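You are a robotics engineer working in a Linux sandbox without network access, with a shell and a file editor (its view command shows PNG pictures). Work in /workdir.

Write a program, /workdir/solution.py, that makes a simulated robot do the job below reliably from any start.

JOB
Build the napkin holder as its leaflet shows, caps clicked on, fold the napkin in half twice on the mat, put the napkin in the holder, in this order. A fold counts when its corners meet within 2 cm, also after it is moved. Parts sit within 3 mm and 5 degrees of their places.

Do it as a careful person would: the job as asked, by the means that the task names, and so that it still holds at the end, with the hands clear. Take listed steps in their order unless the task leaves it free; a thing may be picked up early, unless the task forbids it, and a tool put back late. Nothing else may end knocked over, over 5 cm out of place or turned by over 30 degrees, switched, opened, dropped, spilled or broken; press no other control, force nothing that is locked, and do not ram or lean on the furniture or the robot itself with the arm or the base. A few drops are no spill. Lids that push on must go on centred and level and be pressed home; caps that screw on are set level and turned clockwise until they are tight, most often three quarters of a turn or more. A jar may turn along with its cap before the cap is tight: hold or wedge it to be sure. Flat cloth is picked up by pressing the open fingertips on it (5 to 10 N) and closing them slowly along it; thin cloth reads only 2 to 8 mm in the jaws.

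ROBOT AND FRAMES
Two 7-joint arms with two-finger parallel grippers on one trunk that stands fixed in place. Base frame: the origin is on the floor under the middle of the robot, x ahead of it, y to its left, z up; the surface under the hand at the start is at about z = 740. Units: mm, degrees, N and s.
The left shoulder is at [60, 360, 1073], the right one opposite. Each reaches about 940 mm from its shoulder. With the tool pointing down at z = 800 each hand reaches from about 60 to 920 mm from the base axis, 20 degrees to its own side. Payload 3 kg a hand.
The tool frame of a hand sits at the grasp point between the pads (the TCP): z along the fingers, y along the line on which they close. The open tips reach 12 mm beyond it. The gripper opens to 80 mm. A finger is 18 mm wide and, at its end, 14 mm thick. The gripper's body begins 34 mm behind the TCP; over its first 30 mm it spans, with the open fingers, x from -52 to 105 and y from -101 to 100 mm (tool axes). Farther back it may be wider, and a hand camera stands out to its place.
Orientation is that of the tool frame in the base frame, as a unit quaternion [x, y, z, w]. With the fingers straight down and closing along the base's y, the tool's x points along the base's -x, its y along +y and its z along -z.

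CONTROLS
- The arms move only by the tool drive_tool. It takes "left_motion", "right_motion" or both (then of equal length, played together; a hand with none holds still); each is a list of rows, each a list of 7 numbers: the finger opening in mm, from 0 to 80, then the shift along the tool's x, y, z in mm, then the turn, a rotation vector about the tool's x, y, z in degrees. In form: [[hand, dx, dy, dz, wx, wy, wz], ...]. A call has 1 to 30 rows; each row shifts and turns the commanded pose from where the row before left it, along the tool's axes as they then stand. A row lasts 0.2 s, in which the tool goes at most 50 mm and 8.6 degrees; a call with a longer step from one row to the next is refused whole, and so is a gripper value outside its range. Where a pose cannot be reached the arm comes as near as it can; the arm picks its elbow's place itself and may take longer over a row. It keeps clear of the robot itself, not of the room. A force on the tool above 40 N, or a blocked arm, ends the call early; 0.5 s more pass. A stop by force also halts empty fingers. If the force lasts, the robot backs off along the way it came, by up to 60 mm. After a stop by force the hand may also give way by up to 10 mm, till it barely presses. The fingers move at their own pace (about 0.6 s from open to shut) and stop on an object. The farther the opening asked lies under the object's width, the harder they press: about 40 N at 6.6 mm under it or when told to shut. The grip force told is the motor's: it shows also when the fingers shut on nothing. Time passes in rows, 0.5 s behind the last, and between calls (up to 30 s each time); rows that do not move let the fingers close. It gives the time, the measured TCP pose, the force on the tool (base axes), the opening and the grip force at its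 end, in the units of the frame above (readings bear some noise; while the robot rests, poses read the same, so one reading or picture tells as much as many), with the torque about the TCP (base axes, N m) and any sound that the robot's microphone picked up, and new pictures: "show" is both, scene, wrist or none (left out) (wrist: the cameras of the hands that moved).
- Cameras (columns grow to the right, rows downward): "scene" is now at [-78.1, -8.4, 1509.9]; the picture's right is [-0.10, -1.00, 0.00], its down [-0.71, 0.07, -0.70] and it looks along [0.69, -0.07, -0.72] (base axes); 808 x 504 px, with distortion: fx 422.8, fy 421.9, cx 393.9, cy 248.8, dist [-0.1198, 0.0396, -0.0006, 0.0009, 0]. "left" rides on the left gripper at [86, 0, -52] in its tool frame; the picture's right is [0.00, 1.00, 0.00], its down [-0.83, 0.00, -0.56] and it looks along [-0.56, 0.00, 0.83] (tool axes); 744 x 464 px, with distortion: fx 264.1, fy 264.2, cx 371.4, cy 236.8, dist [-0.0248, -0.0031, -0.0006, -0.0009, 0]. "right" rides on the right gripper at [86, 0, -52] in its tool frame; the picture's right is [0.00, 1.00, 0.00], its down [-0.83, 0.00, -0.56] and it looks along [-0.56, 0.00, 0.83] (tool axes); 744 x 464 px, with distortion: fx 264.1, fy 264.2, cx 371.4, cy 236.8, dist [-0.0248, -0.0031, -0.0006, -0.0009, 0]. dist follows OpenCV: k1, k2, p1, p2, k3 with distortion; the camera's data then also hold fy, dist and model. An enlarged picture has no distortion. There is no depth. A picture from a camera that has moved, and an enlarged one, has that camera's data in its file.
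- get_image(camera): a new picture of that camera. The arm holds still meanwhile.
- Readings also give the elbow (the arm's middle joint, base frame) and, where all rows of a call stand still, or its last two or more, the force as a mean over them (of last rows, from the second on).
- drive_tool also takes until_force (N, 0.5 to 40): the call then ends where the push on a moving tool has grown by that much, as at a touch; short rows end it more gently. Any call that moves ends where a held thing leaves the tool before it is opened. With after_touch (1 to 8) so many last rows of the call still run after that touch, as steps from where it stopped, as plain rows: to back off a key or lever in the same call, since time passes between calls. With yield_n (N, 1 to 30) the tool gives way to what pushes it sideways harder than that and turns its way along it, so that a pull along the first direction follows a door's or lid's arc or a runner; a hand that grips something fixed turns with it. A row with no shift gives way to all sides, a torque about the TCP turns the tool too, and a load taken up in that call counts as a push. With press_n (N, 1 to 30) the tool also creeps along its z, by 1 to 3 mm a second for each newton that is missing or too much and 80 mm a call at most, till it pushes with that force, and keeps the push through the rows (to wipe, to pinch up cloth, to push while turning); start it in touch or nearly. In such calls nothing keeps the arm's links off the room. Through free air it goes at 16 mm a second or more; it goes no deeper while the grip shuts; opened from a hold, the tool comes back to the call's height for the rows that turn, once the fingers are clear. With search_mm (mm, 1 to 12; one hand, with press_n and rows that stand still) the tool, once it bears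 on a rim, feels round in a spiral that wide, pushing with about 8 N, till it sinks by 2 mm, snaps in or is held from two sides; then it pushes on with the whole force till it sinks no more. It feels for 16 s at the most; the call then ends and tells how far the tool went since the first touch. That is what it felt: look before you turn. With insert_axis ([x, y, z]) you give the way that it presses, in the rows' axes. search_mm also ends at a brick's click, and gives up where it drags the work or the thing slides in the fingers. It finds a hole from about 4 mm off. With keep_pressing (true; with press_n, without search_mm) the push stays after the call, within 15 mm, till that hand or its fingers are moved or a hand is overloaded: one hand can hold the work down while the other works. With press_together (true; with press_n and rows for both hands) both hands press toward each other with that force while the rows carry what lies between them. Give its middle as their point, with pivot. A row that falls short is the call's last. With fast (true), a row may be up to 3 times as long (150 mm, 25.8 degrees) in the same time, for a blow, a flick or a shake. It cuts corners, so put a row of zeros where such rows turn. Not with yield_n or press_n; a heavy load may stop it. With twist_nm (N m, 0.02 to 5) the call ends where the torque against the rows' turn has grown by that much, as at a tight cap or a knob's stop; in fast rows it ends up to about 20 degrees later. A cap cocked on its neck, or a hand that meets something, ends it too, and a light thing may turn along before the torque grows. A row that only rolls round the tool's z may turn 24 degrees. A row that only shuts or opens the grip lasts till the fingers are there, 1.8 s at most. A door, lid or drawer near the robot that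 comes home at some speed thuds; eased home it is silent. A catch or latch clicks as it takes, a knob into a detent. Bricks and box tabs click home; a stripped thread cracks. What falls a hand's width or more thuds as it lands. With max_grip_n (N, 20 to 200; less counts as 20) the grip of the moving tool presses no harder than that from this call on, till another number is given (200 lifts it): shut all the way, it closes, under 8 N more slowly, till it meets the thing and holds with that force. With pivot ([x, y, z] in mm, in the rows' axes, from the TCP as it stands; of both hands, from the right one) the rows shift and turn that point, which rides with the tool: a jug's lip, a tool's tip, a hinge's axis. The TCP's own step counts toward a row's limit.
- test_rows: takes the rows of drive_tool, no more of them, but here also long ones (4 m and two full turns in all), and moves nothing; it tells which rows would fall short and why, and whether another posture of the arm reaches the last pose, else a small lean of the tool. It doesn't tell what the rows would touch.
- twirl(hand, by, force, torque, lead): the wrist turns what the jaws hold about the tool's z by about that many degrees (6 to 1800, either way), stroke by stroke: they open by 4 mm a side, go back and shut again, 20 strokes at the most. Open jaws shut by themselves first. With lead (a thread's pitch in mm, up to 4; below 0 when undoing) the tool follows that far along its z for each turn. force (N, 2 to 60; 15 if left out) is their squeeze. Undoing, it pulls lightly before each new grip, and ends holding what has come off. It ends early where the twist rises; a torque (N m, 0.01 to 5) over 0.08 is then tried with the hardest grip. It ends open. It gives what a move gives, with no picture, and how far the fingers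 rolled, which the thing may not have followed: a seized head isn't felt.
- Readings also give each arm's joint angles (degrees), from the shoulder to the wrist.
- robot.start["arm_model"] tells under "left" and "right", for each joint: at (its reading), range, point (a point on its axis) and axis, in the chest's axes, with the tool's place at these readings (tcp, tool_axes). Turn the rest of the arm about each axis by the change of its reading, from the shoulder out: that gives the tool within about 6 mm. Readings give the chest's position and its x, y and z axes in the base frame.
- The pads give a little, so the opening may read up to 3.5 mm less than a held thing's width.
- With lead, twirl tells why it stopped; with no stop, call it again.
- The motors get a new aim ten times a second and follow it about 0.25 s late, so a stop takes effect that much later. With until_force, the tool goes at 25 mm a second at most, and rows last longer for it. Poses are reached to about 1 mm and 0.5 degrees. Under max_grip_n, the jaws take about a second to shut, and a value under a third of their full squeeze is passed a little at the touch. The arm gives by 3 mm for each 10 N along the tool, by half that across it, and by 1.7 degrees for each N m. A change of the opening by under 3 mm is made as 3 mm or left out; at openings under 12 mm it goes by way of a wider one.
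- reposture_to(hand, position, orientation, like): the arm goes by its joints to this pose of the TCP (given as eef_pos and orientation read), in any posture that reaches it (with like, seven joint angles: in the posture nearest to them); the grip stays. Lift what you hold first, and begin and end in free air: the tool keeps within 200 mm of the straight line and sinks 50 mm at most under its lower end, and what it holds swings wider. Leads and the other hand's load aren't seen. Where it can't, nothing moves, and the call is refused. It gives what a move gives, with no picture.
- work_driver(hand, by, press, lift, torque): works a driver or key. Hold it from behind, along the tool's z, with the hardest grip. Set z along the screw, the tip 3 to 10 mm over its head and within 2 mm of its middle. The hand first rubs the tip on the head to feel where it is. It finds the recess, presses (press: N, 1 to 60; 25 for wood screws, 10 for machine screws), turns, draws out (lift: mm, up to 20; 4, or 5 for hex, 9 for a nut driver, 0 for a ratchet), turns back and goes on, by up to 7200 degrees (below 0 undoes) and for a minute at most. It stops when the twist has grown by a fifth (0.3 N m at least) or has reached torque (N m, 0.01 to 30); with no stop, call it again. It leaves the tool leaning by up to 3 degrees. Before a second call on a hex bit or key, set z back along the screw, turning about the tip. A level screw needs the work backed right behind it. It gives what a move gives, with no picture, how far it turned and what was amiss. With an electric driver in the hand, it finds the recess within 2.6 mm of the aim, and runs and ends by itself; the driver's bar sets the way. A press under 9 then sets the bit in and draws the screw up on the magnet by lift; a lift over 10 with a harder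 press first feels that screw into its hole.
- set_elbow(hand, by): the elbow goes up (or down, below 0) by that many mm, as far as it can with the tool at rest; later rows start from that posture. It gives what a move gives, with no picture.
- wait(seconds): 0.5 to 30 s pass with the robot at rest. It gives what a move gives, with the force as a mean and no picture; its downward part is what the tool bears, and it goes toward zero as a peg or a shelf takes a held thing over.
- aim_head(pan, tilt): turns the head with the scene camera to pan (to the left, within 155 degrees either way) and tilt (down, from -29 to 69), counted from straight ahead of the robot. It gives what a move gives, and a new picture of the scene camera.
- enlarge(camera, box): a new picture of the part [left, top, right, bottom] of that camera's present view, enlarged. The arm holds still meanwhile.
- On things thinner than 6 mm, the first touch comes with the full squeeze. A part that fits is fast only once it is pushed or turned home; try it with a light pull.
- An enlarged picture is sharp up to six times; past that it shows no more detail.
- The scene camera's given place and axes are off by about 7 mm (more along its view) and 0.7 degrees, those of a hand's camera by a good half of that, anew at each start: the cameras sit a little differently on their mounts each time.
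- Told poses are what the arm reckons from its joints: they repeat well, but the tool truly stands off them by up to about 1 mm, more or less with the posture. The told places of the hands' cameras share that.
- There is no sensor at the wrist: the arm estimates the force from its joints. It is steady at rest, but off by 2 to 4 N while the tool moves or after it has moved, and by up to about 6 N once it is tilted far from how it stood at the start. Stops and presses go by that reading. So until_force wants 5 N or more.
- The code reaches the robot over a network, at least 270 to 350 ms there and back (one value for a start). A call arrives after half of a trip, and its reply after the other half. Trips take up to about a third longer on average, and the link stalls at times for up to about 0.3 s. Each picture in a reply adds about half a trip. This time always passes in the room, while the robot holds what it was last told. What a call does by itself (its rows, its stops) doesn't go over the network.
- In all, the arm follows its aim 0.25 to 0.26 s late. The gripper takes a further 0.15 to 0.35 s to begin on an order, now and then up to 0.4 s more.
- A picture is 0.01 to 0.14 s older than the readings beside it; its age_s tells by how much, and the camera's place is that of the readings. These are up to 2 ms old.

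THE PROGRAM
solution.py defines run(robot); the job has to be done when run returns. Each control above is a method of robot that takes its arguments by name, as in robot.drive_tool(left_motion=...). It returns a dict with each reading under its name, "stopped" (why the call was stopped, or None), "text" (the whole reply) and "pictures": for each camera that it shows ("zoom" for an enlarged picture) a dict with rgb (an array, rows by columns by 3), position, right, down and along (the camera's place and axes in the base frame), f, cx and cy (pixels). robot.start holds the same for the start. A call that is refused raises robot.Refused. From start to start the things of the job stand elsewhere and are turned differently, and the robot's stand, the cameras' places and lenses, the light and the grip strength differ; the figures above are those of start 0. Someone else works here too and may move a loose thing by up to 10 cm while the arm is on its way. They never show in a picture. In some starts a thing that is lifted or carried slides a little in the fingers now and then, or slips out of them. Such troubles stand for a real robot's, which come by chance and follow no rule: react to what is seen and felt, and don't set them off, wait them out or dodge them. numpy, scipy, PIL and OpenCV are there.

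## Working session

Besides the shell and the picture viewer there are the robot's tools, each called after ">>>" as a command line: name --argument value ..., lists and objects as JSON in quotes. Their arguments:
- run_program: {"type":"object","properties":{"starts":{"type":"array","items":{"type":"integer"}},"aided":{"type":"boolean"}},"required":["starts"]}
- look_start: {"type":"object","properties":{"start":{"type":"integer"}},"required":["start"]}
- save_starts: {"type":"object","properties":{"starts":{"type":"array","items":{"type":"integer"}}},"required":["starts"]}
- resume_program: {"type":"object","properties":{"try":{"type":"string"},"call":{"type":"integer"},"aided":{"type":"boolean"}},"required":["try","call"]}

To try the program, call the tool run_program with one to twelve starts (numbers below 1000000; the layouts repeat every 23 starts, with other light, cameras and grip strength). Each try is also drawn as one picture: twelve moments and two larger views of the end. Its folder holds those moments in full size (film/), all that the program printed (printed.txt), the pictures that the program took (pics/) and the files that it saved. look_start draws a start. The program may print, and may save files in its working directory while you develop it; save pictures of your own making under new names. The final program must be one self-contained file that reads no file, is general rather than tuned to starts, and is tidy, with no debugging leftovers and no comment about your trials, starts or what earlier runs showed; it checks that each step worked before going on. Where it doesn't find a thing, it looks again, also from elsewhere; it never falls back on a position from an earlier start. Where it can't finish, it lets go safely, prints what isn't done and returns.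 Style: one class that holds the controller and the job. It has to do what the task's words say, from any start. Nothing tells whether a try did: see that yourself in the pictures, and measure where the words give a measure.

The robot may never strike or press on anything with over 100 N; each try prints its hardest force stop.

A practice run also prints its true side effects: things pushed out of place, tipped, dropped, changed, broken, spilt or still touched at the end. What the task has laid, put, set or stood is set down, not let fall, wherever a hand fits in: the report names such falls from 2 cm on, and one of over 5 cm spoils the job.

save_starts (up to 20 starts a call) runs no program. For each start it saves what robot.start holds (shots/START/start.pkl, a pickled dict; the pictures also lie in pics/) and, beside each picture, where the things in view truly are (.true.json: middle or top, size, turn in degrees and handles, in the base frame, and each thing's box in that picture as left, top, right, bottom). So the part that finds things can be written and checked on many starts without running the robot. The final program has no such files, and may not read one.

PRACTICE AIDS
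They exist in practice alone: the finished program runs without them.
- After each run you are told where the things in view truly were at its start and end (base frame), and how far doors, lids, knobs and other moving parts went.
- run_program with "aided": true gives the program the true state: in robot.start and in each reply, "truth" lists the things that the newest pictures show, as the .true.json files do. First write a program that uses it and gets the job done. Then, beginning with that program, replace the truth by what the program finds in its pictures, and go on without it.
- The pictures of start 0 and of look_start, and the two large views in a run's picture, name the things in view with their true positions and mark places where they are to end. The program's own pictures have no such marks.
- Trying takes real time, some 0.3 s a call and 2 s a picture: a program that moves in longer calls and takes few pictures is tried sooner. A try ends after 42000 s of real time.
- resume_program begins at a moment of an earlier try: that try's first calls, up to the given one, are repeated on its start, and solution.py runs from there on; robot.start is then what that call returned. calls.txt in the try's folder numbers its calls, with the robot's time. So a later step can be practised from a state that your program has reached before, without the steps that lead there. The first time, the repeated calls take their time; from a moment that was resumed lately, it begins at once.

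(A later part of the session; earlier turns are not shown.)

```bash
cd /workdir && sed -n 1,420p solution.py
```

```text
"""Builds the napkin holder, folds the napkin twice on the mat and lays it in the holder."""
import contextlib
import functools
import itertools

import cv2
import numpy as np
from scipy import ndimage
from scipy.spatial.transform import Rotation

HANDS = ('left', 'right')
SIDE = {'left': 1, 'right': -1}
DOWN = np.diag([-1.0, 1.0, -1.0])
TABLE, TABLE_FRONT, MAT_HALF = 740.0, 285.0, 205.0

# The kit, in mm. Heights count from the underside of each part.
BASE_HALF, FLOOR, POST_AT, POST_HALF, POST_TOP, PEG_TOP = 123.0, 8.0, 110.1, 12.0, 48.0, 56.0
PANEL_HALF, PANEL_THICK, PANEL_HIGH, RACK_FLOOR = 103.0, 6.0, 39.0, 4.0
CAP_RADIUS, CAP_SIDE, CAP_HIGH = 10.8, 11.0, 20.0

# Colours as (log R/B, log G*G/(R*B)), once the camera's cast is taken out.
COLOURS = {'table': (-0.09, 0.31), 'wood': (0.61, 0.17), 'mat': (0.60, -0.08),
           'blue': (-0.27, 0.13), 'white': (0.05, 0.01), 'check': (-0.18, -0.09)}

# The arms: limits of reach and wrist turn, and heights of the TCP.
MOST_STRETCH, MOST_TWIST = 705.0, 146.0
TRAVEL, HOVER = 900.0, 835.0

# How far inside the napkin's sides the hands gather one layer, gather two, and hold a crease: on the open side of
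# its first fold, and on any other. Each hand then draws a crease of several layers outward by TAUT.
GATHERING, HOLDING, TAUT = ((16.0, 16.0), (12.0, 3.0)), (12.0, 17.0), 3.0
NAPKIN, CREASE_DEPTH, DRAW = 336.0, 10.0, 34.0

# The hands lay the hanging napkin down along a path of (ahead, height). It starts shallow, so that the free edges
# trail instead of tucking under. A low drag at the end draws the layers even. The cloth then covers SPAN ahead.
DRAG = ((24, 16), (3, 16), (0, 19))
MAT_PATH = ((255, 178), (238, 161), (180, 145), (140, 124), (92, 86), (50, 48), (34, 22)) + DRAG
HOLDER_PATH = ((140, 185), (162, 178), (158, 162), (118, 146), (86, 120), (54, 84), (28, 46), (14, 22), (3, 16), (0, 19))
SPAN = (-15, 152)


# ---------------------------------------------------------------- geometry

def vec(*values):
    return np.array(values, float)


def at(point, z):
    """The place above or below a point at height z."""
    return vec(point[0], point[1], z)


def norm(v):
    return np.sqrt(np.square(v).sum(-1))


def unit(v):
    return v / np.maximum(norm(v), 1e-9)[..., None]


def heading(degrees):
    """The level unit vector that points at this angle."""
    return vec(np.cos(np.radians(degrees)), np.sin(np.radians(degrees)), 0)


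def bearing(v):
    return np.degrees(np.arctan2(v[1], v[0]))


def wrap(degrees, period=360):
    return (degrees + period / 2) % period - period / 2


def turn(rotvec):
    return cv2.Rodrigues(np.radians(vec(*rotvec)))[0]


def rotvec_of(axes):
    return np.degrees(Rotation.from_matrix(axes).as_rotvec())


def spin(degrees):
    c, s, _ = heading(degrees)
    return np.array([[c, -s, 0], [s, c, 0], [0, 0, 1]])


def frame(origin, axes=np.eye(3)):
    """A 4 x 4 pose."""
    pose = np.eye(4)
    pose[:3, :3], pose[:3, 3] = axes, origin
    return pose


def inverse(pose):
    return frame(-pose[:3, :3].T @ pose[:3, 3], pose[:3, :3].T)


def apply(pose, points):
    return np.asarray(points, float) @ pose[:3, :3].T + pose[:3, 3]


def nudged(pose, step):
    """The pose, shifted by step[:3] and turned by step[3:] in its own axes."""
    return pose @ frame(step[:3], turn(step[3:]))


def yaw_of(pose):
    return bearing(pose[:, 0])


def tool(point, yaw, lean=0.0, toward=0.0):
    """A tool pose with the fingers down. At yaw 0 the camera is on the robot's side;
    the fingers lean by `lean` degrees toward the bearing `toward`."""
    return frame(point, turn(lean * heading(toward - 90)) @ spin(yaw) @ DOWN)


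def yaw_and_lean(pose):
    """Splits a tool pose's orientation into its yaw and the rotation vector of its lean."""
    axis = vec(pose[1, 2], -pose[0, 2], 0)
    lean = unit(axis) * np.degrees(np.arctan2(norm(axis), -pose[2, 2]))
    return yaw_of(turn(-lean) @ pose[:3, :3] @ DOWN), lean


def shifted(pose, shift):
    return frame(pose[:3, 3] + shift, pose[:3, :3])


def raised(pose, z):
    return frame(at(pose[:3, 3], z), pose[:3, :3])


def slide(middle, shift, angle):
    """Motions that shift a thing and turn it about its middle, from none to the whole in eight steps.
    Most of the shift to the side comes late."""
    return [frame(middle + shift * (t, t ** 3, t), spin(angle * t)) @ frame(-middle) for t in np.linspace(0, 1, 9)]


def box(pose, x, y, z):
    """A box that spans these intervals in the given frame: its middle's pose and half sizes."""
    spans = np.array([x, y, z], float)
    return pose @ frame(spans.mean(1)), np.abs(spans[:, 1] - spans[:, 0]) / 2


def moved_boxes(pose, boxes):
    return [(pose @ middle, half) for middle, half in boxes]


def distance_to_boxes(boxes, points):
    """Signed distance from each point to the nearest box."""
    nearest = np.full(len(points), np.inf)
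    for middle, half in boxes:
        excess = np.abs((points - middle[:3, 3]) @ middle[:3, :3]) - half
        nearest = np.minimum(nearest, norm(np.maximum(excess, 0)) + np.minimum(excess.max(1), 0))
    return nearest


def hidden(boxes, eye, points):
    """Whether a box stands between the eye and each point."""
    blocked = np.zeros(len(points), bool)
    for middle, half in boxes:
        start = (eye - middle[:3, 3]) @ middle[:3, :3]
        ray = (points - eye) @ middle[:3, :3] + 1e-9
        one, other = (-half - start) / ray, (half - start) / ray
        enter, leave = np.minimum(one, other).max(1), np.maximum(one, other).min(1)
        blocked |= (enter < leave) & (enter < 1) & (leave > 0)
    return blocked


# ---------------------------------------------------------------- pictures

def camera_pose(picture):
    axes = np.c_[picture['right'], picture['down'], picture['along']]
    return frame(picture['position'], Rotation.from_matrix(axes).as_matrix())


def project(view, points, camera=None):
    """Pixels of base-frame points; points outside the lens's field get pixels far off."""
    local = apply(inverse(view['camera'] if camera is None else camera), points)
    depth = np.maximum(local[..., 2], 1e-3)
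    x, y = local[..., 0] / depth, local[..., 1] / depth
    r2 = np.minimum(x * x + y * y, 4.0)
    k1, k2, p1, p2, k3 = view.get('dist', np.zeros(5))
    radial = 1 + r2 * (k1 + r2 * (k2 + r2 * k3))
    u = x * radial + 2 * p1 * x * y + p2 * (r2 + 2 * x * x)
    v = y * radial + 2 * p2 * x * y + p1 * (r2 + 2 * y * y)
    pixels = np.stack([view['f'] * u + view['cx'], view.get('fy', view['f']) * v + view['cy']], -1) - 0.5
    return np.where(r2[..., None] < 4.0, pixels, -1e4)


def inside(view, pixels, margin=0):
    height, width = view['rgb'].shape[:2]
    return ((pixels >= margin) & (pixels <= vec(width - 1, height - 1) - margin)).all(-1)


def sample(image, pixels):
    """Bilinear samples of an image at a two-dimensional array of pixels."""
    return cv2.remap(image, pixels.astype(np.float32), None, cv2.INTER_LINEAR, borderMode=cv2.BORDER_REPLICATE)


def tints(rgb):
    """Per pixel: log R/B, log G*G/(R*B) and the log of the brightness."""
    red, green, blue = cv2.split(np.log(cv2.GaussianBlur(rgb.astype(np.float32), (0, 0), 0.7) + 4))
    return cv2.merge([red - blue, 2 * green - red - blue, (red + green + blue) / 3])


def colour_cast(tint, cast):
    """Improves a guess of the camera's colour cast by the table's colour, if enough of it shows."""
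    colours = tint[::4, ::4, :2].reshape(-1, 2) - COLOURS['table']
    for radii in ((0.25 if cast.any() else 0.5, 0.16), (0.2, 0.1), (0.12, 0.075), (0.08, 0.05)):
        table = norm((colours - cast) / radii) < 1
        if table.mean() < 0.08:
            break
        cast = np.median(colours[table], axis=0)
    return cast


def has_colour(tint, *names):
    """Where the nearest of the known colours is one of these."""
    distances = np.stack([norm(tint[..., :2] - np.float32(c)) for c in COLOURS.values()], -1)
    return np.isin(distances.argmin(-1), [list(COLOURS).index(name) for name in names])


def plan(view, z, middle, half, step):
    """The view as seen from straight above, for things at height z:
    the places of its cells, their tints, and which of them the camera sees."""
    xs, ys = (np.arange(m - h, m + h, step) for m, h in zip(middle, np.broadcast_to(half, 2)))
    places = np.stack(np.broadcast_arrays(xs[:, None], ys[None], z), -1)
    pixels = project(view, places)
    seen = inside(view, pixels, 2) & (sample(view['covered'], pixels) < 0.5)
    return places, sample(view['tint'], pixels), seen


def masked(view, boxes):
    """The view without the part of the picture that these boxes fill."""
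    mask = view['covered'].copy()
    grid = np.array(list(itertools.product(np.linspace(-1, 1, 9), repeat=3)))
    for middle, half in boxes:
        pixels = project(view, apply(middle, grid * half))
        pixels = pixels[pixels[:, 0] > -1e4]
        if len(pixels):
            cv2.fillConvexPoly(mask, cv2.convexHull(pixels.astype(np.int32)), 1)
    return dict(view, covered=mask)


def peaks(score, least, apart):
    """Indices of the local maxima above a threshold, best first."""
    found = np.argwhere((score == ndimage.maximum_filter(score, 5)) & (score > least))
    kept = []
    for index in sorted(map(tuple, found), key=lambda i: -score[i]):
        if all(norm(np.subtract(index, other)) > apart for other in kept):
            kept.append(index)
    return kept


def distinct(poses, apart):
    """The poses without those that lie close to an earlier one."""
    return [pose for k, pose in enumerate(poses) if all(norm(pose[:2, 3] - other[:2, 3]) > apart for other in poses[:k])]


# ---------------------------------------------------------------- shapes

def finger_boxes(opening):
    gap = opening / 2
    return [box(np.eye(4), x, (side * gap, side * (gap + thick)), z) for side in (1, -1)
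            for x, thick, z in (((-9, 9), 14, (2, 12)), ((-10, 10), 20, (-13, 2)), ((-11, 11), 26, (-34, -13)))]


def hand_boxes(opening):
    """Fingers, body, camera and wrist in the tool's frame."""
    origin = np.eye(4)
    camera = frame((90, 0, -63), turn((0, -34, 0)))
    return finger_boxes(opening) + [
        box(origin, (-22, 22), (-101, 101), (-60, -34)), box(origin, (-32, 32), (-104, 104), (-100, -60)),
        box(origin, (-52, 0), (-18, 18), (-80, -41)), box(camera, (-15, 15), (-22, 22), (-14, 14)),
        box(origin, (0, 85), (-15, 15), (-95, -62)), box(origin, (-46, 46), (-46, 46), (-260, -100))]


def grown(boxes, margin):
    return [(middle, half + margin) for middle, half in boxes]


ENDS = (np.eye(4), frame((0, 0, 0), spin(180)))
ON_ITS_SIDE = frame((-CAP_HIGH / 2, 0, CAP_RADIUS), turn((0, 90, 0)))


def post_frame(corner):
    """A post's place on the holder, with x and y pointing outward."""
    return frame((0, 0, 0), spin(90 * corner)) @ frame((POST_AT, POST_AT, 0))


def slot_frame(side):
    """Where a seated panel stands on the holder, with x along it."""
    return frame((0, 0, 0), spin(90 * side)) @ frame((POST_AT, 0, FLOOR), spin(90))


def prism_edges(pose, corners, bottom, top):
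    ring = list(zip(corners, corners[1:] + corners[:1]))
    edges = [((*a, z), (*b, z)) for a, b in ring for z in (bottom, top)] + [((*a, bottom), (*a, top)) for a in corners]
    return [apply(pose, edge) for edge in edges]


def rectangle(x, y):
    return [(x, y), (-x, y), (-x, -y), (x, -y)]


def panel_box(pose):
    return box(pose, (-PANEL_HALF, PANEL_HALF), (-PANEL_THICK / 2, PANEL_THICK / 2), (0, PANEL_HIGH))


def cap_box(pose):
    return box(pose, (-CAP_RADIUS, CAP_RADIUS), (-CAP_RADIUS, CAP_RADIUS), (0, CAP_HIGH))


def cap_frame(corner):
    return post_frame(corner) @ frame((0, 0, POST_TOP))


def holder_boxes():
    boxes = [box(np.eye(4), (-BASE_HALF, BASE_HALF), (-BASE_HALF, BASE_HALF), (0, FLOOR))]
    for corner in range(4):
        boxes += [box(post_frame(corner), x, y, (0, POST_TOP)) for x, y in (
            ((-6, 12), (-6, 12)), ((-12, 0), (3.5, 12)), ((3.5, 12), (-12, 0)), ((-12, -3.5), (-12, -3.5)))]
        boxes.append(box(post_frame(corner), (-2.7, 2.7), (-2.7, 2.7), (0, PEG_TOP)))
    return boxes


def edge_outline(edges, solids, covers=()):
    """An outline function for straight edges: eye -> visible points and their directions."""
    points, directions = [], []
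    for a, b in edges:
        length = norm(b - a)
        count = max(1, round(length ** 0.7 / 1.3))
        points += [a + (b - a) * t for t in np.linspace(1.5, length - 1.5, count + 2)[1:-1] / length]
        directions += [unit(b - a)] * count
    points, directions = np.array(points), np.array(directions)
    blockers = grown(solids, -0.15) + list(covers)

    def outline(eye):
        visible = ~hidden(blockers, eye, points)
        return points[visible], directions[visible]
    return outline


def holder_outline(sides=(), corners=()):
    """The holder's edges that show with panels on these sides and caps on these corners."""
    post = [(12, 12), (-12, 12), (-12, 3.5), (-6, 3.5), (-6, -3.5), (-12, -3.5),
            (-12, -12), (-3.5, -12), (-3.5, -6), (3.5, -6), (3.5, -12), (12, -12)]
    edges, inner = [], POST_AT - POST_HALF
    for k in range(4):
        edges += [edge for edge in prism_edges(post_frame(k), post, FLOOR, POST_TOP) if edge[:, 2].max() > FLOOR]
        side = frame((0, 0, 0), spin(90 * k))
        edges += [apply(side, [(BASE_HALF, -half, z), (BASE_HALF, half, z)]) for half, z in ((BASE_HALF, 0), (inner, FLOOR))]
    for k, y in itertools.product(sides, (-PANEL_THICK / 2, PANEL_THICK / 2)):
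        edges.append(apply(slot_frame(k), [(-inner, y, PANEL_HIGH + 0.01), (inner, y, PANEL_HIGH + 0.01)]))
    covers = grown([panel_box(slot_frame(k)) for k in sides], (0.7, 0.7, 0)) + [cap_box(cap_frame(k)) for k in corners]
    return edge_outline(edges, holder_boxes(), covers)


def panel_outline(whole=False):
    """The edges of a panel's top face, or of all of it; the short ones count four times."""
    edges = prism_edges(np.eye(4), rectangle(PANEL_HALF, PANEL_THICK / 2), 0, PANEL_HIGH)
    edges = [edge for edge in edges if whole or edge[:, 2].min() > 0]
    return edge_outline(edges + [edge for edge in edges if norm(edge[1] - edge[0]) < 10] * 3, [panel_box(np.eye(4))])


def pad_outline(opening):
    """The tip and the back of the dark pads, on the camera's side of the fingers."""
    edges = []
    for side in (1, -1):
        corner = vec(8.9, side * (opening / 2 + 9.3), 9.2)
        edges += [np.array([corner, corner - (0, 0, 14)]), np.array([corner, corner - (0, side * 9, 0)])] * 6
    return edge_outline(edges, [])


def cap_outline(eye):
    """A cap's silhouette: a short cylinder under a dome."""
    rings = [(CAP_RADIUS, z) for z in np.linspace(0, CAP_SIDE, 5)[:-1]]
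    rings += [(CAP_RADIUS * c, CAP_SIDE + (CAP_HIGH - CAP_SIDE) * s) for c, s, _ in map(heading, range(0, 91, 6))]
    circle = np.array([heading(a) for a in range(0, 360, 6)])
    points = np.concatenate([circle * radius + (0, 0, z) for radius, z in rings])
    axes = Rotation.align_vectors([unit(vec(0, 0, 10) - eye)], [(0, 0, 1)])[0].as_matrix()
    local = (points - eye) @ axes
    hull = points[cv2.convexHull(np.float32(local[:, :2] / local[:, 2:] * 1000), returnPoints=False)[:, 0]]
    hull = np.vstack([hull, hull[:1]])
    along = np.r_[0, np.cumsum(norm(np.diff(hull, axis=0)))]
    even = np.stack([np.interp(np.linspace(0, along[-1], 61)[:-1], along, hull[:, k]) for k in range(3)], -1)
    return even, unit(np.roll(even, -1, 0) - np.roll(even, 1, 0))


def lying_cap_outline(eye):
    """The silhouette of a cap on its side, in a frame on the ground with x toward the dome."""
    points, directions = cap_outline(apply(inverse(ON_ITS_SIDE), eye))
    return apply(ON_ITS_SIDE, points), directions @ ON_ITS_SIDE[:3, :3].T


# ---------------------------------------------------------------- fitting shapes to pictures

def edge_profiles(view, outline, pose, reach):
    """Along the normals of a shape's visible outline: how sharply the colour changes within `reach` pixels.
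    `pose` is the shape's place in the camera's frame."""
    points, directions = outline(inverse(pose)[:3, 3])
    pixels = project(view, apply(pose, points), np.eye(4))
    tangents = project(view, apply(pose, points + 0.5 * directions), np.eye(4)) - pixels
    usable = inside(view, pixels, 4) & (norm(tangents) > 0.05) & (norm(tangents) < 10)
    usable[usable] = view['covered'][tuple(np.round(pixels[usable, ::-1]).astype(int).T)] < 0.5
    points, pixels, tangents = points[usable], pixels[usable], unit(tangents[usable])
    normals = tangents[:, ::-1] * (1, -1)
    offsets = np.arange(-reach, reach + 0.1, 0.5)
    if not len(points):
        return points, pixels, normals, offsets, np.zeros((0, len(offsets)))
    lines = pixels[:, None] + normals[:, None] * np.r_[-reach - 0.5, offsets, reach + 0.5][:, None]
    colours = sum(sample(view['smooth'], lines + tangents[:, None] * k) for k in (-1, 0, 1)) / 3
    return points, pixels, normals, offsets, norm(colours[:, 2:] - colours[:, :-2])


def normal_shifts(view, place, params, points, normals):
    """How far each point moves along its normal, in pixels, per unit of each parameter."""
    here = project(view, apply(place(view, params), points), np.eye(4))
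    return np.stack([((project(view, apply(place(view, params + step), points), np.eye(4)) - here) * normals).sum(1) / 0.01
                     for step in np.eye(len(params)) * 0.01], -1)
```

>>> run_program --starts '[525,526,527,528,529,530,531,532,533,534,535,536]'

```text
start 525: the program ran to its end; ended at 723 s after 329 calls; force stops 0; side effects: none; picture: runs/264_start525/film.png
truly, at the start (base frame, mm): holder middle [596.0, -92.0, 768.0], turned -87.0 degrees; snowflake panel middle [583.0, -257.0, 764.0], turned 0.0 degrees; lettered panel middle [583.0, -293.0, 764.0], turned 0.0 degrees; snowflake panel middle [583.0, -329.0, 764.0], turned 0.0 degrees; lettered panel middle [583.0, -365.0, 764.0], turned 0.0 degrees; snow cap middle [809.0, 44.0, 750.0], turned -147.0 degrees; snow cap middle [781.0, -103.0, 750.0], turned -62.0 degrees; snow cap middle [737.0, -302.0, 750.0], turned 151.0 degrees; snow cap middle [791.0, -217.0, 750.0], turned 111.0 degrees; napkin middle [683.0, 304.0, 741.0], its own corners [[492.0, 444.0, 741.0], [542.0, 114.0, 741.0], [873.0, 171.0, 741.0], [825.0, 486.0, 741.0]], 98% lying open; mat top [710.0, 260.0, 740.0], turned 90.0 degrees; holder top [596.0, -92.0, 748.0], turned 93.0 degrees; panel rest middle [583.0, -311.0, 748.0], turned -90.0 degrees; long snowflake arm middle [585.0, -472.0, 746.0], turned -3.0 degrees; long snowflake arm middle [585.0, -538.0, 746.0], turned 1.0 degrees; long snowflake arm middle [735.0, -472.0, 746.0], turned 3.0 degrees
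truly, at the end (base frame, mm): holder middle [596.0, -101.0, 768.0], turned -86.0 degrees; snowflake panel middle [589.0, 9.0, 768.0], turned 4.0 degrees; lettered panel middle [706.0, -94.0, 768.0], turned 94.0 degrees; snowflake panel middle [603.0, -211.0, 768.0], turned 4.0 degrees; lettered panel middle [486.0, -107.0, 768.0], turned 94.0 degrees; snow cap middle [699.0, 16.0, 798.0], turned -159.0 degrees; snow cap middle [713.0, -204.0, 798.0], turned 134.0 degrees; snow cap middle [493.0, -218.0, 799.0], turned -169.0 degrees; snow cap middle [480.0, 2.0, 799.0], turned 131.0 degrees; napkin middle [597.0, -97.0, 750.0], its own corners [[672.0, -10.0, 751.0], [668.0, -13.0, 749.0], [672.0, -13.0, 749.0], [672.0, -16.0, 751.0]], 26% lying open; mat top [710.0, 260.0, 740.0], turned 90.0 degrees; holder top [596.0, -101.0, 748.0], turned 94.0 degrees; star ornament pack middle [550.0, 760.0, 778.0], turned -90.0 degrees; long snowflake arm middle [585.0, -670.0, 746.0], turned 3.0 degrees; long snowflake arm middle [585.0, -604.0, 746.0], turned -2.0 degrees; snowflake ornament pack middle [650.0, 760.0, 778.0], turned -84.0 degrees
Done.

start 526: the program ran to its end; ended at 742 s after 337 calls; force stops 0; side effects: none; picture: runs/264_start526/film.png
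truly, at the start (base frame, mm): holder middle [583.0, -13.0, 768.0], turned -89.0 degrees; snowflake panel middle [632.0, -189.0, 764.0], turned -1.0 degrees; lettered panel middle [632.0, -225.0, 764.0], turned -1.0 degrees; snowflake panel middle [631.0, -261.0, 764.0], turned -1.0 degrees; lettered panel middle [631.0, -297.0, 764.0], turned -1.0 degrees; snow cap middle [798.0, -160.0, 750.0], turned -34.0 degrees; snow cap middle [748.0, 88.0, 750.0], turned -34.0 degrees; snow cap middle [804.0, -2.0, 750.0], turned -66.0 degrees; snow cap middle [756.0, -130.0, 750.0], turned -89.0 degrees; napkin middle [740.0, 377.0, 741.0], its own corners [[532.0, 490.0, 741.0], [624.0, 170.0, 741.0], [946.0, 269.0, 741.0], [857.0, 575.0, 741.0]], 98% lying open; mat top [710.0, 360.0, 740.0], turned 90.0 degrees; holder top [583.0, -13.0, 748.0], turned 91.0 degrees; panel rest middle [632.0, -243.0, 748.0], turned -91.0 degrees; napkin holder leaflet middle [944.0, -65.0, 873.0], turned -90.0 degrees; long snowflake arm middle [585.0, -372.0, 746.0], turned -3.0 degrees; long snowflake arm middle [735.0, -372.0, 746.0], turned 3.0 degrees
truly, at the end (base frame, mm): holder middle [578.0, -20.0, 768.0], turned -89.0 degrees; snowflake panel middle [575.0, 90.0, 768.0], turned 1.0 degrees; lettered panel middle [689.0, -16.0, 768.0], turned 91.0 degrees; snowflake panel middle [581.0, -130.0, 768.0], turned 1.0 degrees; lettered panel middle [468.0, -22.0, 768.0], turned 91.0 degrees; snow cap middle [691.0, -127.0, 799.0], turned -34.0 degrees; snow cap middle [466.0, 88.0, 798.0], turned -84.0 degrees; snow cap middle [686.0, 93.0, 799.0], turned -49.0 degrees; snow cap middle [471.0, -132.0, 798.0], turned -40.0 degrees; napkin middle [579.0, -18.0, 750.0], its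 own corners [[658.0, 64.0, 752.0], [654.0, 63.0, 749.0], [657.0, 64.0, 750.0], [656.0, 63.0, 751.0]], 26% lying open; mat top [710.0, 360.0, 740.0], turned 90.0 degrees; holder top [578.0, -20.0, 748.0], turned 91.0 degrees; star ornament pack middle [550.0, 860.0, 778.0], turned -90.0 degrees; long snowflake arm middle [585.0, -570.0, 746.0], turned 3.0 degrees; snowflake ornament pack middle [650.0, 860.0, 778.0], turned -84.0 degrees; long snowflake arm middle [585.0, -504.0, 746.0], turned -2.0 degrees
the jaws missed the part
Done.

start 527: the program ran to its end; ended at 682 s after 324 calls; force stops 0; side effects: none; picture: runs/264_start527/film.png
truly, at the start (base frame, mm): holder middle [543.0, -66.0, 768.0], turned 1.0 degrees; snowflake panel middle [558.0, -259.0, 764.0], turned 3.0 degrees; lettered panel middle [560.0, -295.0, 764.0], turned 3.0 degrees; snowflake panel middle [561.0, -331.0, 764.0], turned 3.0 degrees; lettered panel middle [563.0, -367.0, 764.0], turned 3.0 degrees; snow cap middle [708.0, -292.0, 750.0], turned -33.0 degrees; snow cap middle [763.0, -139.0, 750.0], turned 83.0 degrees; snow cap middle [693.0, -234.0, 750.0], turned -83.0 degrees; snow cap middle [739.0, -215.0, 750.0], turned 70.0 degrees; napkin middle [691.0, 334.0, 741.0], its own corners [[564.0, 533.0, 741.0], [490.0, 208.0, 741.0], [820.0, 140.0, 741.0], [889.0, 451.0, 741.0]], 98% lying open; mat top [710.0, 260.0, 740.0], turned 90.0 degrees; holder top [543.0, -66.0, 748.0], turned -179.0 degrees; panel rest middle [560.0, -313.0, 748.0], turned -87.0 degrees; long snowflake arm middle [585.0, -472.0, 746.0], turned -3.0 degrees; long snowflake arm middle [585.0, -538.0, 746.0], turned 1.0 degrees; long snowflake arm middle [735.0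, -472.0, 746.0], turned 3.0 degrees
truly, at the end (base frame, mm): holder middle [541.0, -71.0, 768.0], turned 1.0 degrees; snowflake panel middle [651.0, -70.0, 768.0], turned 91.0 degrees; lettered panel middle [544.0, -181.0, 768.0], turned 1.0 degrees; snowflake panel middle [431.0, -73.0, 768.0], turned 91.0 degrees; lettered panel middle [539.0, 39.0, 768.0], turned 1.0 degrees; snow cap middle [649.0, 41.0, 799.0], turned -2.0 degrees; snow cap middle [429.0, 37.0, 799.0], turned 113.0 degrees; snow cap middle [433.0, -183.0, 798.0], turned -34.0 degrees; snow cap middle [653.0, -179.0, 798.0], turned 81.0 degrees; napkin middle [542.0, -69.0, 750.0], its own corners [[622.0, 13.0, 752.0], [616.0, 13.0, 749.0], [620.0, 13.0, 749.0], [619.0, 10.0, 751.0]], 25% lying open; mat top [710.0, 260.0, 740.0], turned 90.0 degrees; holder top [541.0, -71.0, 748.0], turned -179.0 degrees; star ornament pack middle [550.0, 760.0, 778.0], turned -90.0 degrees; long snowflake arm middle [585.0, -670.0, 746.0], turned 3.0 degrees; long snowflake arm middle [585.0, -604.0, 746.0], turned -2.0 degrees; snowflake ornament pack middle [650.0, 760.0, 778.0], turned -84.0 degrees
Done.

start 528: the program ran to its end; ended at 883 s after 406 calls; force stops 0; side effects: none; picture: runs/264_start528/film.png
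truly, at the start (base frame, mm): holder middle [552.0, 15.0, 768.0], turned -90.0 degrees; snowflake panel middle [624.0, -185.0, 764.0], turned 7.0 degrees; lettered panel middle [628.0, -221.0, 764.0], turned 7.0 degrees; snowflake panel middle [633.0, -256.0, 764.0], turned 7.0 degrees; lettered panel middle [637.0, -292.0, 764.0], turned 7.0 degrees; snow cap middle [754.0, 8.0, 750.0], turned -136.0 degrees; snow cap middle [736.0, -58.0, 750.0], turned 61.0 degrees; snow cap middle [788.0, -140.0, 750.0], turned -112.0 degrees; snow cap middle [807.0, -231.0, 750.0], turned 27.0 degrees; napkin middle [719.0, 405.0, 741.0], its own corners [[491.0, 471.0, 741.0], [652.0, 180.0, 741.0], [943.0, 346.0, 741.0], [791.0, 624.0, 741.0]], 98% lying open; mat top [710.0, 360.0, 740.0], turned 90.0 degrees; holder top [552.0, 15.0, 748.0], turned 90.0 degrees; panel rest middle [630.0, -238.0, 748.0], turned -83.0 degrees; long snowflake arm middle [585.0, -372.0, 746.0], turned -3.0 degrees; long snowflake arm middle [735.0, -372.0, 746.0], turned 3.0 degrees; long snowflake arm middle [585.0, -438.0, 746.0], turned 1.0 degrees
truly, at the end (base frame, mm): holder middle [549.0, 9.0, 768.0], turned -89.0 degrees; snowflake panel middle [548.0, 119.0, 768.0], turned 1.0 degrees; lettered panel middle [659.0, 10.0, 768.0], turned 91.0 degrees; snowflake panel middle [550.0, -101.0, 768.0], turned 1.0 degrees; lettered panel middle [439.0, 8.0, 768.0], turned 91.0 degrees; snow cap middle [438.0, 118.0, 798.0], turned 14.0 degrees; snow cap middle [440.0, -102.0, 798.0], turned 108.0 degrees; snow cap middle [658.0, 121.0, 798.0], turned -89.0 degrees; snow cap middle [660.0, -99.0, 798.0], turned 46.0 degrees; napkin middle [549.0, 14.0, 750.0], its own corners [[630.0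, 94.0, 751.0], [623.0, 96.0, 749.0], [628.0, 96.0, 749.0], [627.0, 91.0, 750.0]], 27% lying open; mat top [710.0, 360.0, 740.0], turned 90.0 degrees; holder top [549.0, 9.0, 748.0], turned 91.0 degrees; star ornament pack middle [550.0, 860.0, 778.0], turned -90.0 degrees; long snowflake arm middle [585.0, -570.0, 746.0], turned 3.0 degrees; snowflake ornament pack middle [650.0, 860.0, 778.0], turned -84.0 degrees; long snowflake arm middle [585.0, -504.0, 746.0], turned -2.0 degrees
the ridge doesn't hold all the layers
Done.

start 529: the program ran to its end; ended at 723 s after 336 calls; force stops 0; side effects: none; picture: runs/264_start529/film.png
truly, at the start (base frame, mm): holder middle [559.0, -224.0, 768.0], turned -90.0 degrees; snowflake panel middle [542.0, -397.0, 764.0], turned -5.0 degrees; lettered panel middle [539.0, -433.0, 764.0], turned -5.0 degrees; snowflake panel middle [536.0, -469.0, 764.0], turned -5.0 degrees; lettered panel middle [533.0, -505.0, 764.0], turned -5.0 degrees; snow cap middle [799.0, -342.0, 750.0], turned -120.0 degrees; snow cap middle [808.0, -161.0, 750.0], turned -72.0 degrees; snow cap middle [744.0, -293.0, 750.0], turned -70.0 degrees; snow cap middle [723.0, -125.0, 750.0], turned 54.0 degrees; napkin middle [725.0, 181.0, 741.0], its own corners [[540.0, 328.0, 741.0], [576.0, -4.0, 741.0], [910.0, 40.0, 741.0], [874.0, 356.0, 741.0]], 98% lying open; mat top [710.0, 110.0, 740.0], turned 90.0 degrees; holder top [559.0, -224.0, 748.0], turned 90.0 degrees; panel rest middle [538.0, -451.0, 748.0], turned -95.0 degrees; long snowflake arm middle [585.0, -622.0, 746.0], turned -3.0 degrees
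truly, at the end (base frame, mm): holder middle [555.0, -230.0, 768.0], turned -90.0 degrees; snowflake panel middle [556.0, -340.0, 768.0], turned 0.0 degrees; lettered panel middle [445.0, -231.0, 768.0], turned 90.0 degrees; snowflake panel middle [555.0, -120.0, 768.0], turned 0.0 degrees; lettered panel middle [666.0, -230.0, 768.0], turned 90.0 degrees; snow cap middle [445.0, -120.0, 798.0], turned -90.0 degrees; snow cap middle [446.0, -340.0, 798.0], turned -66.0 degrees; snow cap middle [665.0, -120.0, 799.0], turned -41.0 degrees; snow cap middle [666.0, -340.0, 798.0], turned 34.0 degrees; napkin middle [556.0, -227.0, 750.0], its own corners [[637.0, -146.0, 751.0], [631.0, -147.0, 749.0], [636.0, -148.0, 749.0], [635.0, -148.0, 750.0]], 25% lying open; mat top [710.0, 110.0, 740.0], turned 90.0 degrees; holder top [555.0, -230.0, 748.0], turned 90.0 degrees; star ornament pack middle [550.0, 610.0, 778.0], turned -90.0 degrees; long snowflake arm middle [585.0, -688.0, 746.0], turned 1.0 degrees; long snowflake arm middle [585.0, -754.0, 746.0], turned -2.0 degrees; long snowflake arm middle [585.0, -622.0, 746.0], turned -3.0 degrees
the jaws missed the part
Done.

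start 530: the program ran to its end; ended at 931 s after 402 calls; force stops 0; side effects: none; picture: runs/264_start530/film.png
truly, at the start (base frame, mm): holder middle [623.0, 6.0, 768.0], turned -85.0 degrees; snowflake panel middle [591.0, -191.0, 764.0], turned -7.0 degrees; lettered panel middle [587.0, -227.0, 764.0], turned -7.0 degrees; snowflake panel middle [582.0, -263.0, 764.0], turned -7.0 degrees; lettered panel middle [578.0, -298.0, 764.0], turned -7.0 degrees; snow cap middle [791.0, -140.0, 750.0], turned -171.0 degrees; snow cap middle [801.0, 12.0, 750.0], turned -178.0 degrees; snow cap middle [788.0, -35.0, 750.0], turned -100.0 degrees; snow cap middle [792.0, -245.0, 750.0], turned 100.0 degrees; napkin middle [692.0, 366.0, 741.0], its own corners [[490.0, 489.0, 741.0], [566.0, 165.0, 741.0], [892.0, 248.0, 741.0], [818.0, 559.0, 741.0]], 98% lying open; mat top [710.0, 360.0, 740.0], turned 90.0 degrees; holder top [623.0, 6.0, 748.0], turned 95.0 degrees; panel rest middle [585.0, -245.0, 748.0], turned -97.0 degrees; long snowflake arm middle [735.0, -372.0, 746.0], turned 3.0 degrees; long snowflake arm middle [585.0, -372.0, 746.0], turned -3.0 degrees; long snowflake arm middle [585.0, -438.0, 746.0], turned 1.0 degrees
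truly, at the end (base frame, mm): holder middle [622.0, -1.0, 768.0], turned -86.0 degrees; snowflake panel middle [614.0, 109.0, 768.0], turned 4.0 degrees; lettered panel middle [732.0, 8.0, 768.0], turned 94.0 degrees; snowflake panel middle [631.0, -111.0, 768.0], turned 4.0 degrees; lettered panel middle [512.0, -10.0, 768.0], turned 94.0 degrees; snow cap middle [521.0, -119.0, 798.0], turned -141.0 degrees; snow cap middle [723.0, 117.0, 798.0], turned 162.0 degrees; snow cap middle [740.0, -102.0, 798.0], turned -90.0 degrees; snow cap middle [504.0, 101.0, 798.0], turned 139.0 degrees; napkin middle [623.0, 0.0, 750.0], its own corners [[699.0, 86.0, 752.0], [692.0, 84.0, 749.0], [697.0, 85.0, 749.0], [697.0, 84.0, 751.0]], 26% lying open; mat top [710.0, 360.0, 740.0], turned 90.0 degrees; holder top [622.0, -1.0, 748.0], turned 94.0 degrees; star ornament pack middle [550.0, 860.0, 778.0], turned -90.0 degrees; long snowflake arm middle [585.0, -570.0, 746.0], turned 3.0 degrees; snowflake ornament pack middle [650.0, 860.0, 778.0], turned -84.0 degrees; long snowflake arm middle [585.0, -504.0, 746.0], turned -2.0 degrees
the white panel isn't where it was
the jaws missed the part
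Done.

start 531: the program ran to its end; ended at 669 s after 315 calls; force stops 0; side effects: none; picture: runs/264_start531/film.png
truly, at the start (base frame, mm): holder middle [652.0, -169.0, 768.0], turned -93.0 degrees; snowflake panel middle [558.0, -382.0, 764.0], turned 32.0 degrees; lettered panel middle [577.0, -412.0, 764.0], turned 32.0 degrees; snowflake panel middle [596.0, -442.0, 764.0], turned 32.0 degrees; lettered panel middle [616.0, -473.0, 764.0], turned 32.0 degrees; snow cap middle [818.0, -60.0, 750.0], turned 67.0 degrees; snow cap middle [816.0, -185.0, 750.0], turned -79.0 degrees; snow cap middle [755.0, -360.0, 750.0], turned 159.0 degrees; snow cap middle [797.0, -477.0, 750.0], turned 21.0 degrees; napkin middle [695.0, 201.0, 741.0], its own corners [[529.0, 369.0, 741.0], [525.0, 36.0, 741.0], [861.0, 38.0, 741.0], [864.0, 357.0, 741.0]], 98% lying open; mat top [710.0, 160.0, 740.0], turned 90.0 degrees; holder top [652.0, -169.0, 748.0], turned 87.0 degrees; panel rest middle [587.0, -427.0, 748.0], turned -58.0 degrees; long snowflake arm middle [585.0, -572.0, 746.0], turned -3.0 degrees
truly, at the end (base frame, mm): holder middle [649.0, -177.0, 768.0], turned -93.0 degrees; snowflake panel middle [642.0, -287.0, 768.0], turned -3.0 degrees; lettered panel middle [539.0, -169.0, 768.0], turned 86.0 degrees; snowflake panel middle [656.0, -66.0, 768.0], turned -3.0 degrees; lettered panel middle [759.0, -183.0, 768.0], turned 87.0 degrees; snow cap middle [533.0, -280.0, 798.0], turned 46.0 degrees; snow cap middle [766.0, -73.0, 798.0], turned -64.0 degrees; snow cap middle [546.0, -60.0, 799.0], turned -101.0 degrees; snow cap middle [752.0, -293.0, 798.0], turned 40.0 degrees; napkin middle [650.0, -174.0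, 750.0], its own corners [[736.0, -97.0, 751.0], [731.0, -99.0, 749.0], [734.0, -100.0, 749.0], [733.0, -100.0, 750.0]], 26% lying open; mat top [710.0, 160.0, 740.0], turned 90.0 degrees; holder top [649.0, -177.0, 748.0], turned 87.0 degrees; star ornament pack middle [550.0, 660.0, 778.0], turned -90.0 degrees; long snowflake arm middle [585.0, -704.0, 746.0], turned -2.0 degrees; long snowflake arm middle [585.0, -638.0, 746.0], turned 1.0 degrees; long snowflake arm middle [585.0, -770.0, 746.0], turned 3.0 degrees
the cap isn't where it was
Done.

start 532: the program ran to its end; ended at 780 s after 342 calls; force stops 0; side effects: none; picture: runs/264_start532/film.png
truly, at the start (base frame, mm): holder middle [586.0, 24.0, 768.0], turned -92.0 degrees; snowflake panel middle [652.0, -188.0, 764.0], turned -30.0 degrees; lettered panel middle [634.0, -219.0, 764.0], turned -30.0 degrees; snowflake panel middle [616.0, -250.0, 764.0], turned -30.0 degrees; lettered panel middle [598.0, -282.0, 764.0], turned -30.0 degrees; snow cap middle [815.0, 125.0, 750.0], turned 83.0 degrees; snow cap middle [769.0, 58.0, 750.0], turned -125.0 degrees; snow cap middle [773.0, -55.0, 750.0], turned 3.0 degrees; snow cap middle [790.0, -113.0, 750.0], turned 80.0 degrees; napkin middle [710.0, 361.0, 741.0], its own corners [[525.0, 508.0, 741.0], [560.0, 177.0, 741.0], [894.0, 219.0, 741.0], [859.0, 536.0, 741.0]], 98% lying open; mat top [710.0, 360.0, 740.0], turned 90.0 degrees; holder top [586.0, 24.0, 748.0], turned 88.0 degrees; panel rest middle [625.0, -235.0, 748.0], turned -120.0 degrees; long snowflake arm middle [585.0, -372.0, 746.0], turned -3.0 degrees; long snowflake arm middle [735.0, -372.0, 746.0], turned 3.0 degrees; long snowflake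 arm middle [585.0, -438.0, 746.0], turned 1.0 degrees
truly, at the end (base frame, mm): holder middle [583.0, 14.0, 768.0], turned -92.0 degrees; snowflake panel middle [587.0, 124.0, 768.0], turned -2.0 degrees; lettered panel middle [693.0, 10.0, 768.0], turned 88.0 degrees; snowflake panel middle [579.0, -96.0, 768.0], turned -2.0 degrees; lettered panel middle [473.0, 19.0, 768.0], turned 88.0 degrees; snow cap middle [478.0, 128.0, 799.0], turned 73.0 degrees; snow cap middle [697.0, 120.0, 798.0], turned 36.0 degrees; snow cap middle [469.0, -92.0, 798.0], turned -129.0 degrees; snow cap middle [689.0, -100.0, 798.0], turned 69.0 degrees; napkin middle [578.0, 14.0, 750.0], its own corners [[661.0, 92.0, 751.0], [655.0, 94.0, 749.0], [660.0, 92.0, 749.0], [659.0, 90.0, 750.0]], 26% lying open; mat top [710.0, 360.0, 740.0], turned 90.0 degrees; holder top [583.0, 14.0, 748.0], turned 88.0 degrees; star ornament pack middle [550.0, 860.0, 778.0], turned -90.0 degrees; long snowflake arm middle [585.0, -570.0, 746.0], turned 3.0 degrees; snowflake ornament pack middle [650.0, 860.0, 778.0], turned -84.0 degrees; long snowflake arm middle [585.0, -504.0, 746.0], turned -2.0 degrees
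Done.

start 533: the program ran to its end; ended at 767 s after 336 calls; force stops 0; side effects: none; picture: runs/264_start533/film.png
truly, at the start (base frame, mm): holder middle [528.0, -69.0, 768.0], turned -97.0 degrees; snowflake panel middle [598.0, -237.0, 764.0], turned -1.0 degrees; lettered panel middle [597.0, -273.0, 764.0], turned -1.0 degrees; snowflake panel middle [597.0, -309.0, 764.0], turned -1.0 degrees; lettered panel middle [596.0, -345.0, 764.0], turned -1.0 degrees; snow cap middle [792.0, 12.0, 750.0], turned 35.0 degrees; snow cap middle [771.0, -329.0, 750.0], turned -46.0 degrees; snow cap middle [730.0, 7.0, 750.0], turned 44.0 degrees; snow cap middle [717.0, -163.0, 750.0], turned -54.0 degrees; napkin middle [737.0, 259.0, 741.0], its own corners [[557.0, 412.0, 741.0], [582.0, 80.0, 741.0], [917.0, 112.0, 741.0], [892.0, 430.0, 741.0]], 97% lying open; mat top [710.0, 260.0, 740.0], turned 90.0 degrees; holder top [528.0, -69.0, 748.0], turned 83.0 degrees; panel rest middle [597.0, -291.0, 748.0], turned -91.0 degrees; long snowflake arm middle [585.0, -472.0, 746.0], turned -3.0 degrees; long snowflake arm middle [585.0, -538.0, 746.0], turned 1.0 degrees; long snowflake arm middle [735.0, -472.0, 746.0], turned 3.0 degrees
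truly, at the end (base frame, mm): holder middle [524.0, -76.0, 768.0], turned -96.0 degrees; snowflake panel middle [537.0, 34.0, 768.0], turned -6.0 degrees; lettered panel middle [634.0, -89.0, 768.0], turned 84.0 degrees; snowflake panel middle [512.0, -185.0, 768.0], turned -6.0 degrees; lettered panel middle [415.0, -64.0, 768.0], turned 84.0 degrees; snow cap middle [646.0, 21.0, 798.0], turned 42.0 degrees; snow cap middle [622.0, -197.0, 799.0], turned -26.0 degrees; snow cap middle [403.0, -173.0, 799.0], turned 124.0 degrees; snow cap middle [428.0, 46.0, 799.0], turned -145.0 degrees; napkin middle [520.0, -73.0, 750.0], its own corners [[610.0, -1.0, 751.0], [603.0, -3.0, 749.0], [608.0, -3.0, 750.0], [609.0, -4.0, 750.0]], 26% lying open; mat top [710.0, 260.0, 740.0], turned 90.0 degrees; holder top [524.0, -76.0, 748.0], turned 84.0 degrees; star ornament pack middle [550.0, 760.0, 778.0], turned -90.0 degrees; long snowflake arm middle [585.0, -670.0, 746.0], turned 3.0 degrees; snowflake ornament pack middle [650.0, 760.0, 778.0], turned -84.0 degrees; long snowflake arm middle [585.0, -604.0, 746.0], turned -2.0 degrees
Done.

start 534: the program ran to its end; ended at 573 s after 298 calls; force stops 0; side effects: none; picture: runs/264_start534/film.png
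truly, at the start (base frame, mm): holder middle [647.0, -97.0, 768.0], turned -84.0 degrees; snowflake panel middle [649.0, -290.0, 764.0], turned -9.0 degrees; lettered panel middle [643.0, -326.0, 764.0], turned -9.0 degrees; snowflake panel middle [638.0, -361.0, 764.0], turned -9.0 degrees; lettered panel middle [632.0, -397.0, 764.0], turned -9.0 degrees; snow cap middle [814.0, -24.0, 750.0], turned -109.0 degrees; snow cap middle [816.0, 42.0, 750.0], turned -106.0 degrees; snow cap middle [813.0, -125.0, 750.0], turned -93.0 degrees; snow cap middle [798.0, -356.0, 750.0], turned 149.0 degrees; napkin middle [652.0, 278.0, 741.0], its own corners [[496.0, 456.0, 741.0], [472.0, 123.0, 741.0], [808.0, 105.0, 741.0], [831.0, 424.0, 741.0]], 98% lying open; mat top [710.0, 260.0, 740.0], turned 90.0 degrees; holder top [647.0, -97.0, 748.0], turned 96.0 degrees; panel rest middle [640.0, -344.0, 748.0], turned -99.0 degrees; long snowflake arm middle [585.0, -472.0, 746.0], turned -3.0 degrees; long snowflake arm middle [585.0, -538.0, 746.0], turned 1.0 degrees; long snowflake arm middle [735.0, -472.0, 746.0], turned 3.0 degrees
truly, at the end (base frame, mm): holder middle [643.0, -104.0, 768.0], turned -82.0 degrees; snowflake panel middle [627.0, 5.0, 768.0], turned 8.0 degrees; lettered panel middle [752.0, -89.0, 768.0], turned 98.0 degrees; snowflake panel middle [658.0, -213.0, 768.0], turned 8.0 degrees; lettered panel middle [533.0, -119.0, 768.0], turned 98.0 degrees; snow cap middle [518.0, -10.0, 798.0], turned -152.0 degrees; snow cap middle [736.0, 20.0, 798.0], turned -74.0 degrees; snow cap middle [549.0, -228.0, 798.0], turned -177.0 degrees; napkin middle [652.0, 278.0, 741.0], its own corners [[496.0, 456.0, 741.0], [472.0, 123.0, 741.0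], [808.0, 105.0, 741.0], [831.0, 424.0, 741.0]], 98% lying open; mat top [710.0, 260.0, 740.0], turned 90.0 degrees; holder top [643.0, -104.0, 748.0], turned 98.0 degrees; star ornament pack middle [550.0, 760.0, 778.0], turned -90.0 degrees; long snowflake arm middle [585.0, -670.0, 746.0], turned 3.0 degrees; long snowflake arm middle [585.0, -604.0, 746.0], turned -2.0 degrees; snowflake ornament pack middle [650.0, 760.0, 778.0], turned -84.0 degrees; long snowflake arm middle [585.0, -538.0, 746.0], turned 1.0 degrees
a move was stopped: stopped in row 5 (right hand): the held thing left the tool; the commanded pose is now the measured one
the jaws missed the part
no cap can be brought to a post
no cap can be brought to a post
no cap can be brought to a post
no cap can be brought to a post
no cap can be brought to a post
no cap can be brought to a post
no cap can be brought to a post
no cap can be brought to a post
no cap can be brought to a post
no cap can be brought to a post
no cap can be brought to a post
no cap can be brought to a post
no cap can be brought to a post
no cap can be brought to a post
no cap can be brought to a post
no cap can be brought to a post
no cap can be brought to a post
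no cap can be brought to a post
no cap can be brought to a post
no cap can be brought to a post
no cap can be brought to a post
no cap can be brought to a post
no cap can be brought to a post
no cap can be brought to a post
no cap can be brought to a post
a step failed again and again
Not done: 1 cap(s) to click on, 2 fold(s) to make, 1 napkin to lay in the holder.

start 535: the program ran to its end; ended at 765 s after 346 calls; force stops 0; side effects: none; picture: runs/264_start535/film.png
truly, at the start (base frame, mm): holder middle [620.0, -95.0, 768.0], turned -79.0 degrees; snowflake panel middle [640.0, -294.0, 764.0], turned 8.0 degrees; lettered panel middle [645.0, -330.0, 764.0], turned 8.0 degrees; snowflake panel middle [650.0, -365.0, 764.0], turned 8.0 degrees; lettered panel middle [655.0, -401.0, 764.0], turned 8.0 degrees; snow cap middle [802.0, 19.0, 750.0], turned 141.0 degrees; snow cap middle [805.0, -55.0, 750.0], turned -75.0 degrees; snow cap middle [803.0, -266.0, 750.0], turned 5.0 degrees; snow cap middle [802.0, -130.0, 750.0], turned -2.0 degrees; napkin middle [712.0, 324.0, 741.0], its own corners [[501.0, 430.0, 741.0], [603.0, 114.0, 741.0], [921.0, 223.0, 741.0], [823.0, 526.0, 741.0]], 98% lying open; mat top [710.0, 260.0, 740.0], turned 90.0 degrees; holder top [620.0, -95.0, 748.0], turned 101.0 degrees; panel rest middle [647.0, -347.0, 748.0], turned -82.0 degrees; long snowflake arm middle [585.0, -472.0, 746.0], turned -3.0 degrees; long snowflake arm middle [585.0, -538.0, 746.0], turned 1.0 degrees; long snowflake arm middle [735.0, -472.0, 746.0], turned 3.0 degrees
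truly, at the end (base frame, mm): holder middle [614.0, -103.0, 768.0], turned -80.0 degrees; snowflake panel middle [634.0, -211.0, 768.0], turned 10.0 degrees; lettered panel middle [506.0, -123.0, 768.0], turned 100.0 degrees; snowflake panel middle [594.0, 6.0, 768.0], turned 10.0 degrees; lettered panel middle [722.0, -83.0, 768.0], turned 100.0 degrees; snow cap middle [703.0, 25.0, 799.0], turned -148.0 degrees; snow cap middle [486.0, -15.0, 798.0], turned 136.0 degrees; snow cap middle [526.0, -231.0, 798.0], turned 25.0 degrees; snow cap middle [742.0, -191.0, 799.0], turned -3.0 degrees; napkin middle [615.0, -102.0, 750.0], its own corners [[681.0, -8.0, 751.0], [677.0, -10.0, 749.0], [679.0, -9.0, 750.0], [680.0, -11.0, 750.0]], 26% lying open; mat top [710.0, 260.0, 740.0], turned 90.0 degrees; holder top [614.0, -103.0, 748.0], turned 100.0 degrees; star ornament pack middle [550.0, 760.0, 778.0], turned -90.0 degrees; long snowflake arm middle [585.0, -670.0, 746.0], turned 3.0 degrees; snowflake ornament pack middle [650.0, 760.0, 778.0], turned -84.0 degrees; long snowflake arm middle [585.0, -604.0, 746.0], turned -2.0 degrees
Done.

start 536: the program ran to its end; ended at 765 s after 344 calls; force stops 0; side effects: none; picture: runs/264_start536/film.png
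truly, at the start (base frame, mm): holder middle [559.0, -68.0, 768.0], turned -177.0 degrees; snowflake panel middle [578.0, -290.0, 764.0], turned -8.0 degrees; lettered panel middle [573.0, -326.0, 764.0], turned -8.0 degrees; snowflake panel middle [568.0, -362.0, 764.0], turned -8.0 degrees; lettered panel middle [563.0, -397.0, 764.0], turned -8.0 degrees; snow cap middle [795.0, -30.0, 750.0], turned -82.0 degrees; snow cap middle [732.0, -6.0, 750.0], turned 103.0 degrees; snow cap middle [762.0, 37.0, 750.0], turned -117.0 degrees; snow cap middle [811.0, 38.0, 750.0], turned -51.0 degrees; napkin middle [687.0, 306.0, 741.0], its own corners [[485.0, 430.0, 741.0], [561.0, 105.0, 741.0], [887.0, 188.0, 741.0], [814.0, 498.0, 741.0]], 98% lying open; mat top [710.0, 260.0, 740.0], turned 90.0 degrees; holder top [559.0, -68.0, 748.0], turned 3.0 degrees; panel rest middle [571.0, -344.0, 748.0], turned -98.0 degrees; long snowflake arm middle [585.0, -472.0, 746.0], turned -3.0 degrees; long snowflake arm middle [735.0, -472.0, 746.0], turned 3.0 degrees; long snowflake arm middle [585.0, -538.0, 746.0], turned 1.0 degrees
truly, at the end (base frame, mm): holder middle [556.0, -73.0, 768.0], turned -177.0 degrees; snowflake panel middle [667.0, -66.0, 768.0], turned 93.0 degrees; lettered panel middle [549.0, 37.0, 768.0], turned 3.0 degrees; snowflake panel middle [447.0, -79.0, 768.0], turned 93.0 degrees; lettered panel middle [564.0, -182.0, 768.0], turned 3.0 degrees; snow cap middle [673.0, -176.0, 798.0], turned -102.0 degrees; snow cap middle [440.0, 31.0, 798.0], turned 134.0 degrees; snow cap middle [453.0, -189.0, 798.0], turned 94.0 degrees; snow cap middle [660.0, 44.0, 799.0], turned -62.0 degrees; napkin middle [558.0, -69.0, 750.0], its own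 corners [[633.0, 18.0, 751.0], [629.0, 15.0, 749.0], [632.0, 15.0, 749.0], [632.0, 14.0, 750.0]], 26% lying open; mat top [710.0, 260.0, 740.0], turned 90.0 degrees; holder top [556.0, -73.0, 748.0], turned 3.0 degrees; star ornament pack middle [550.0, 760.0, 778.0], turned -90.0 degrees; long snowflake arm middle [585.0, -670.0, 746.0], turned 3.0 degrees; snowflake ornament pack middle [650.0, 760.0, 778.0], turned -84.0 degrees; long snowflake arm middle [585.0, -604.0, 746.0], turned -2.0 degrees
the jaws missed the part
Done.
```

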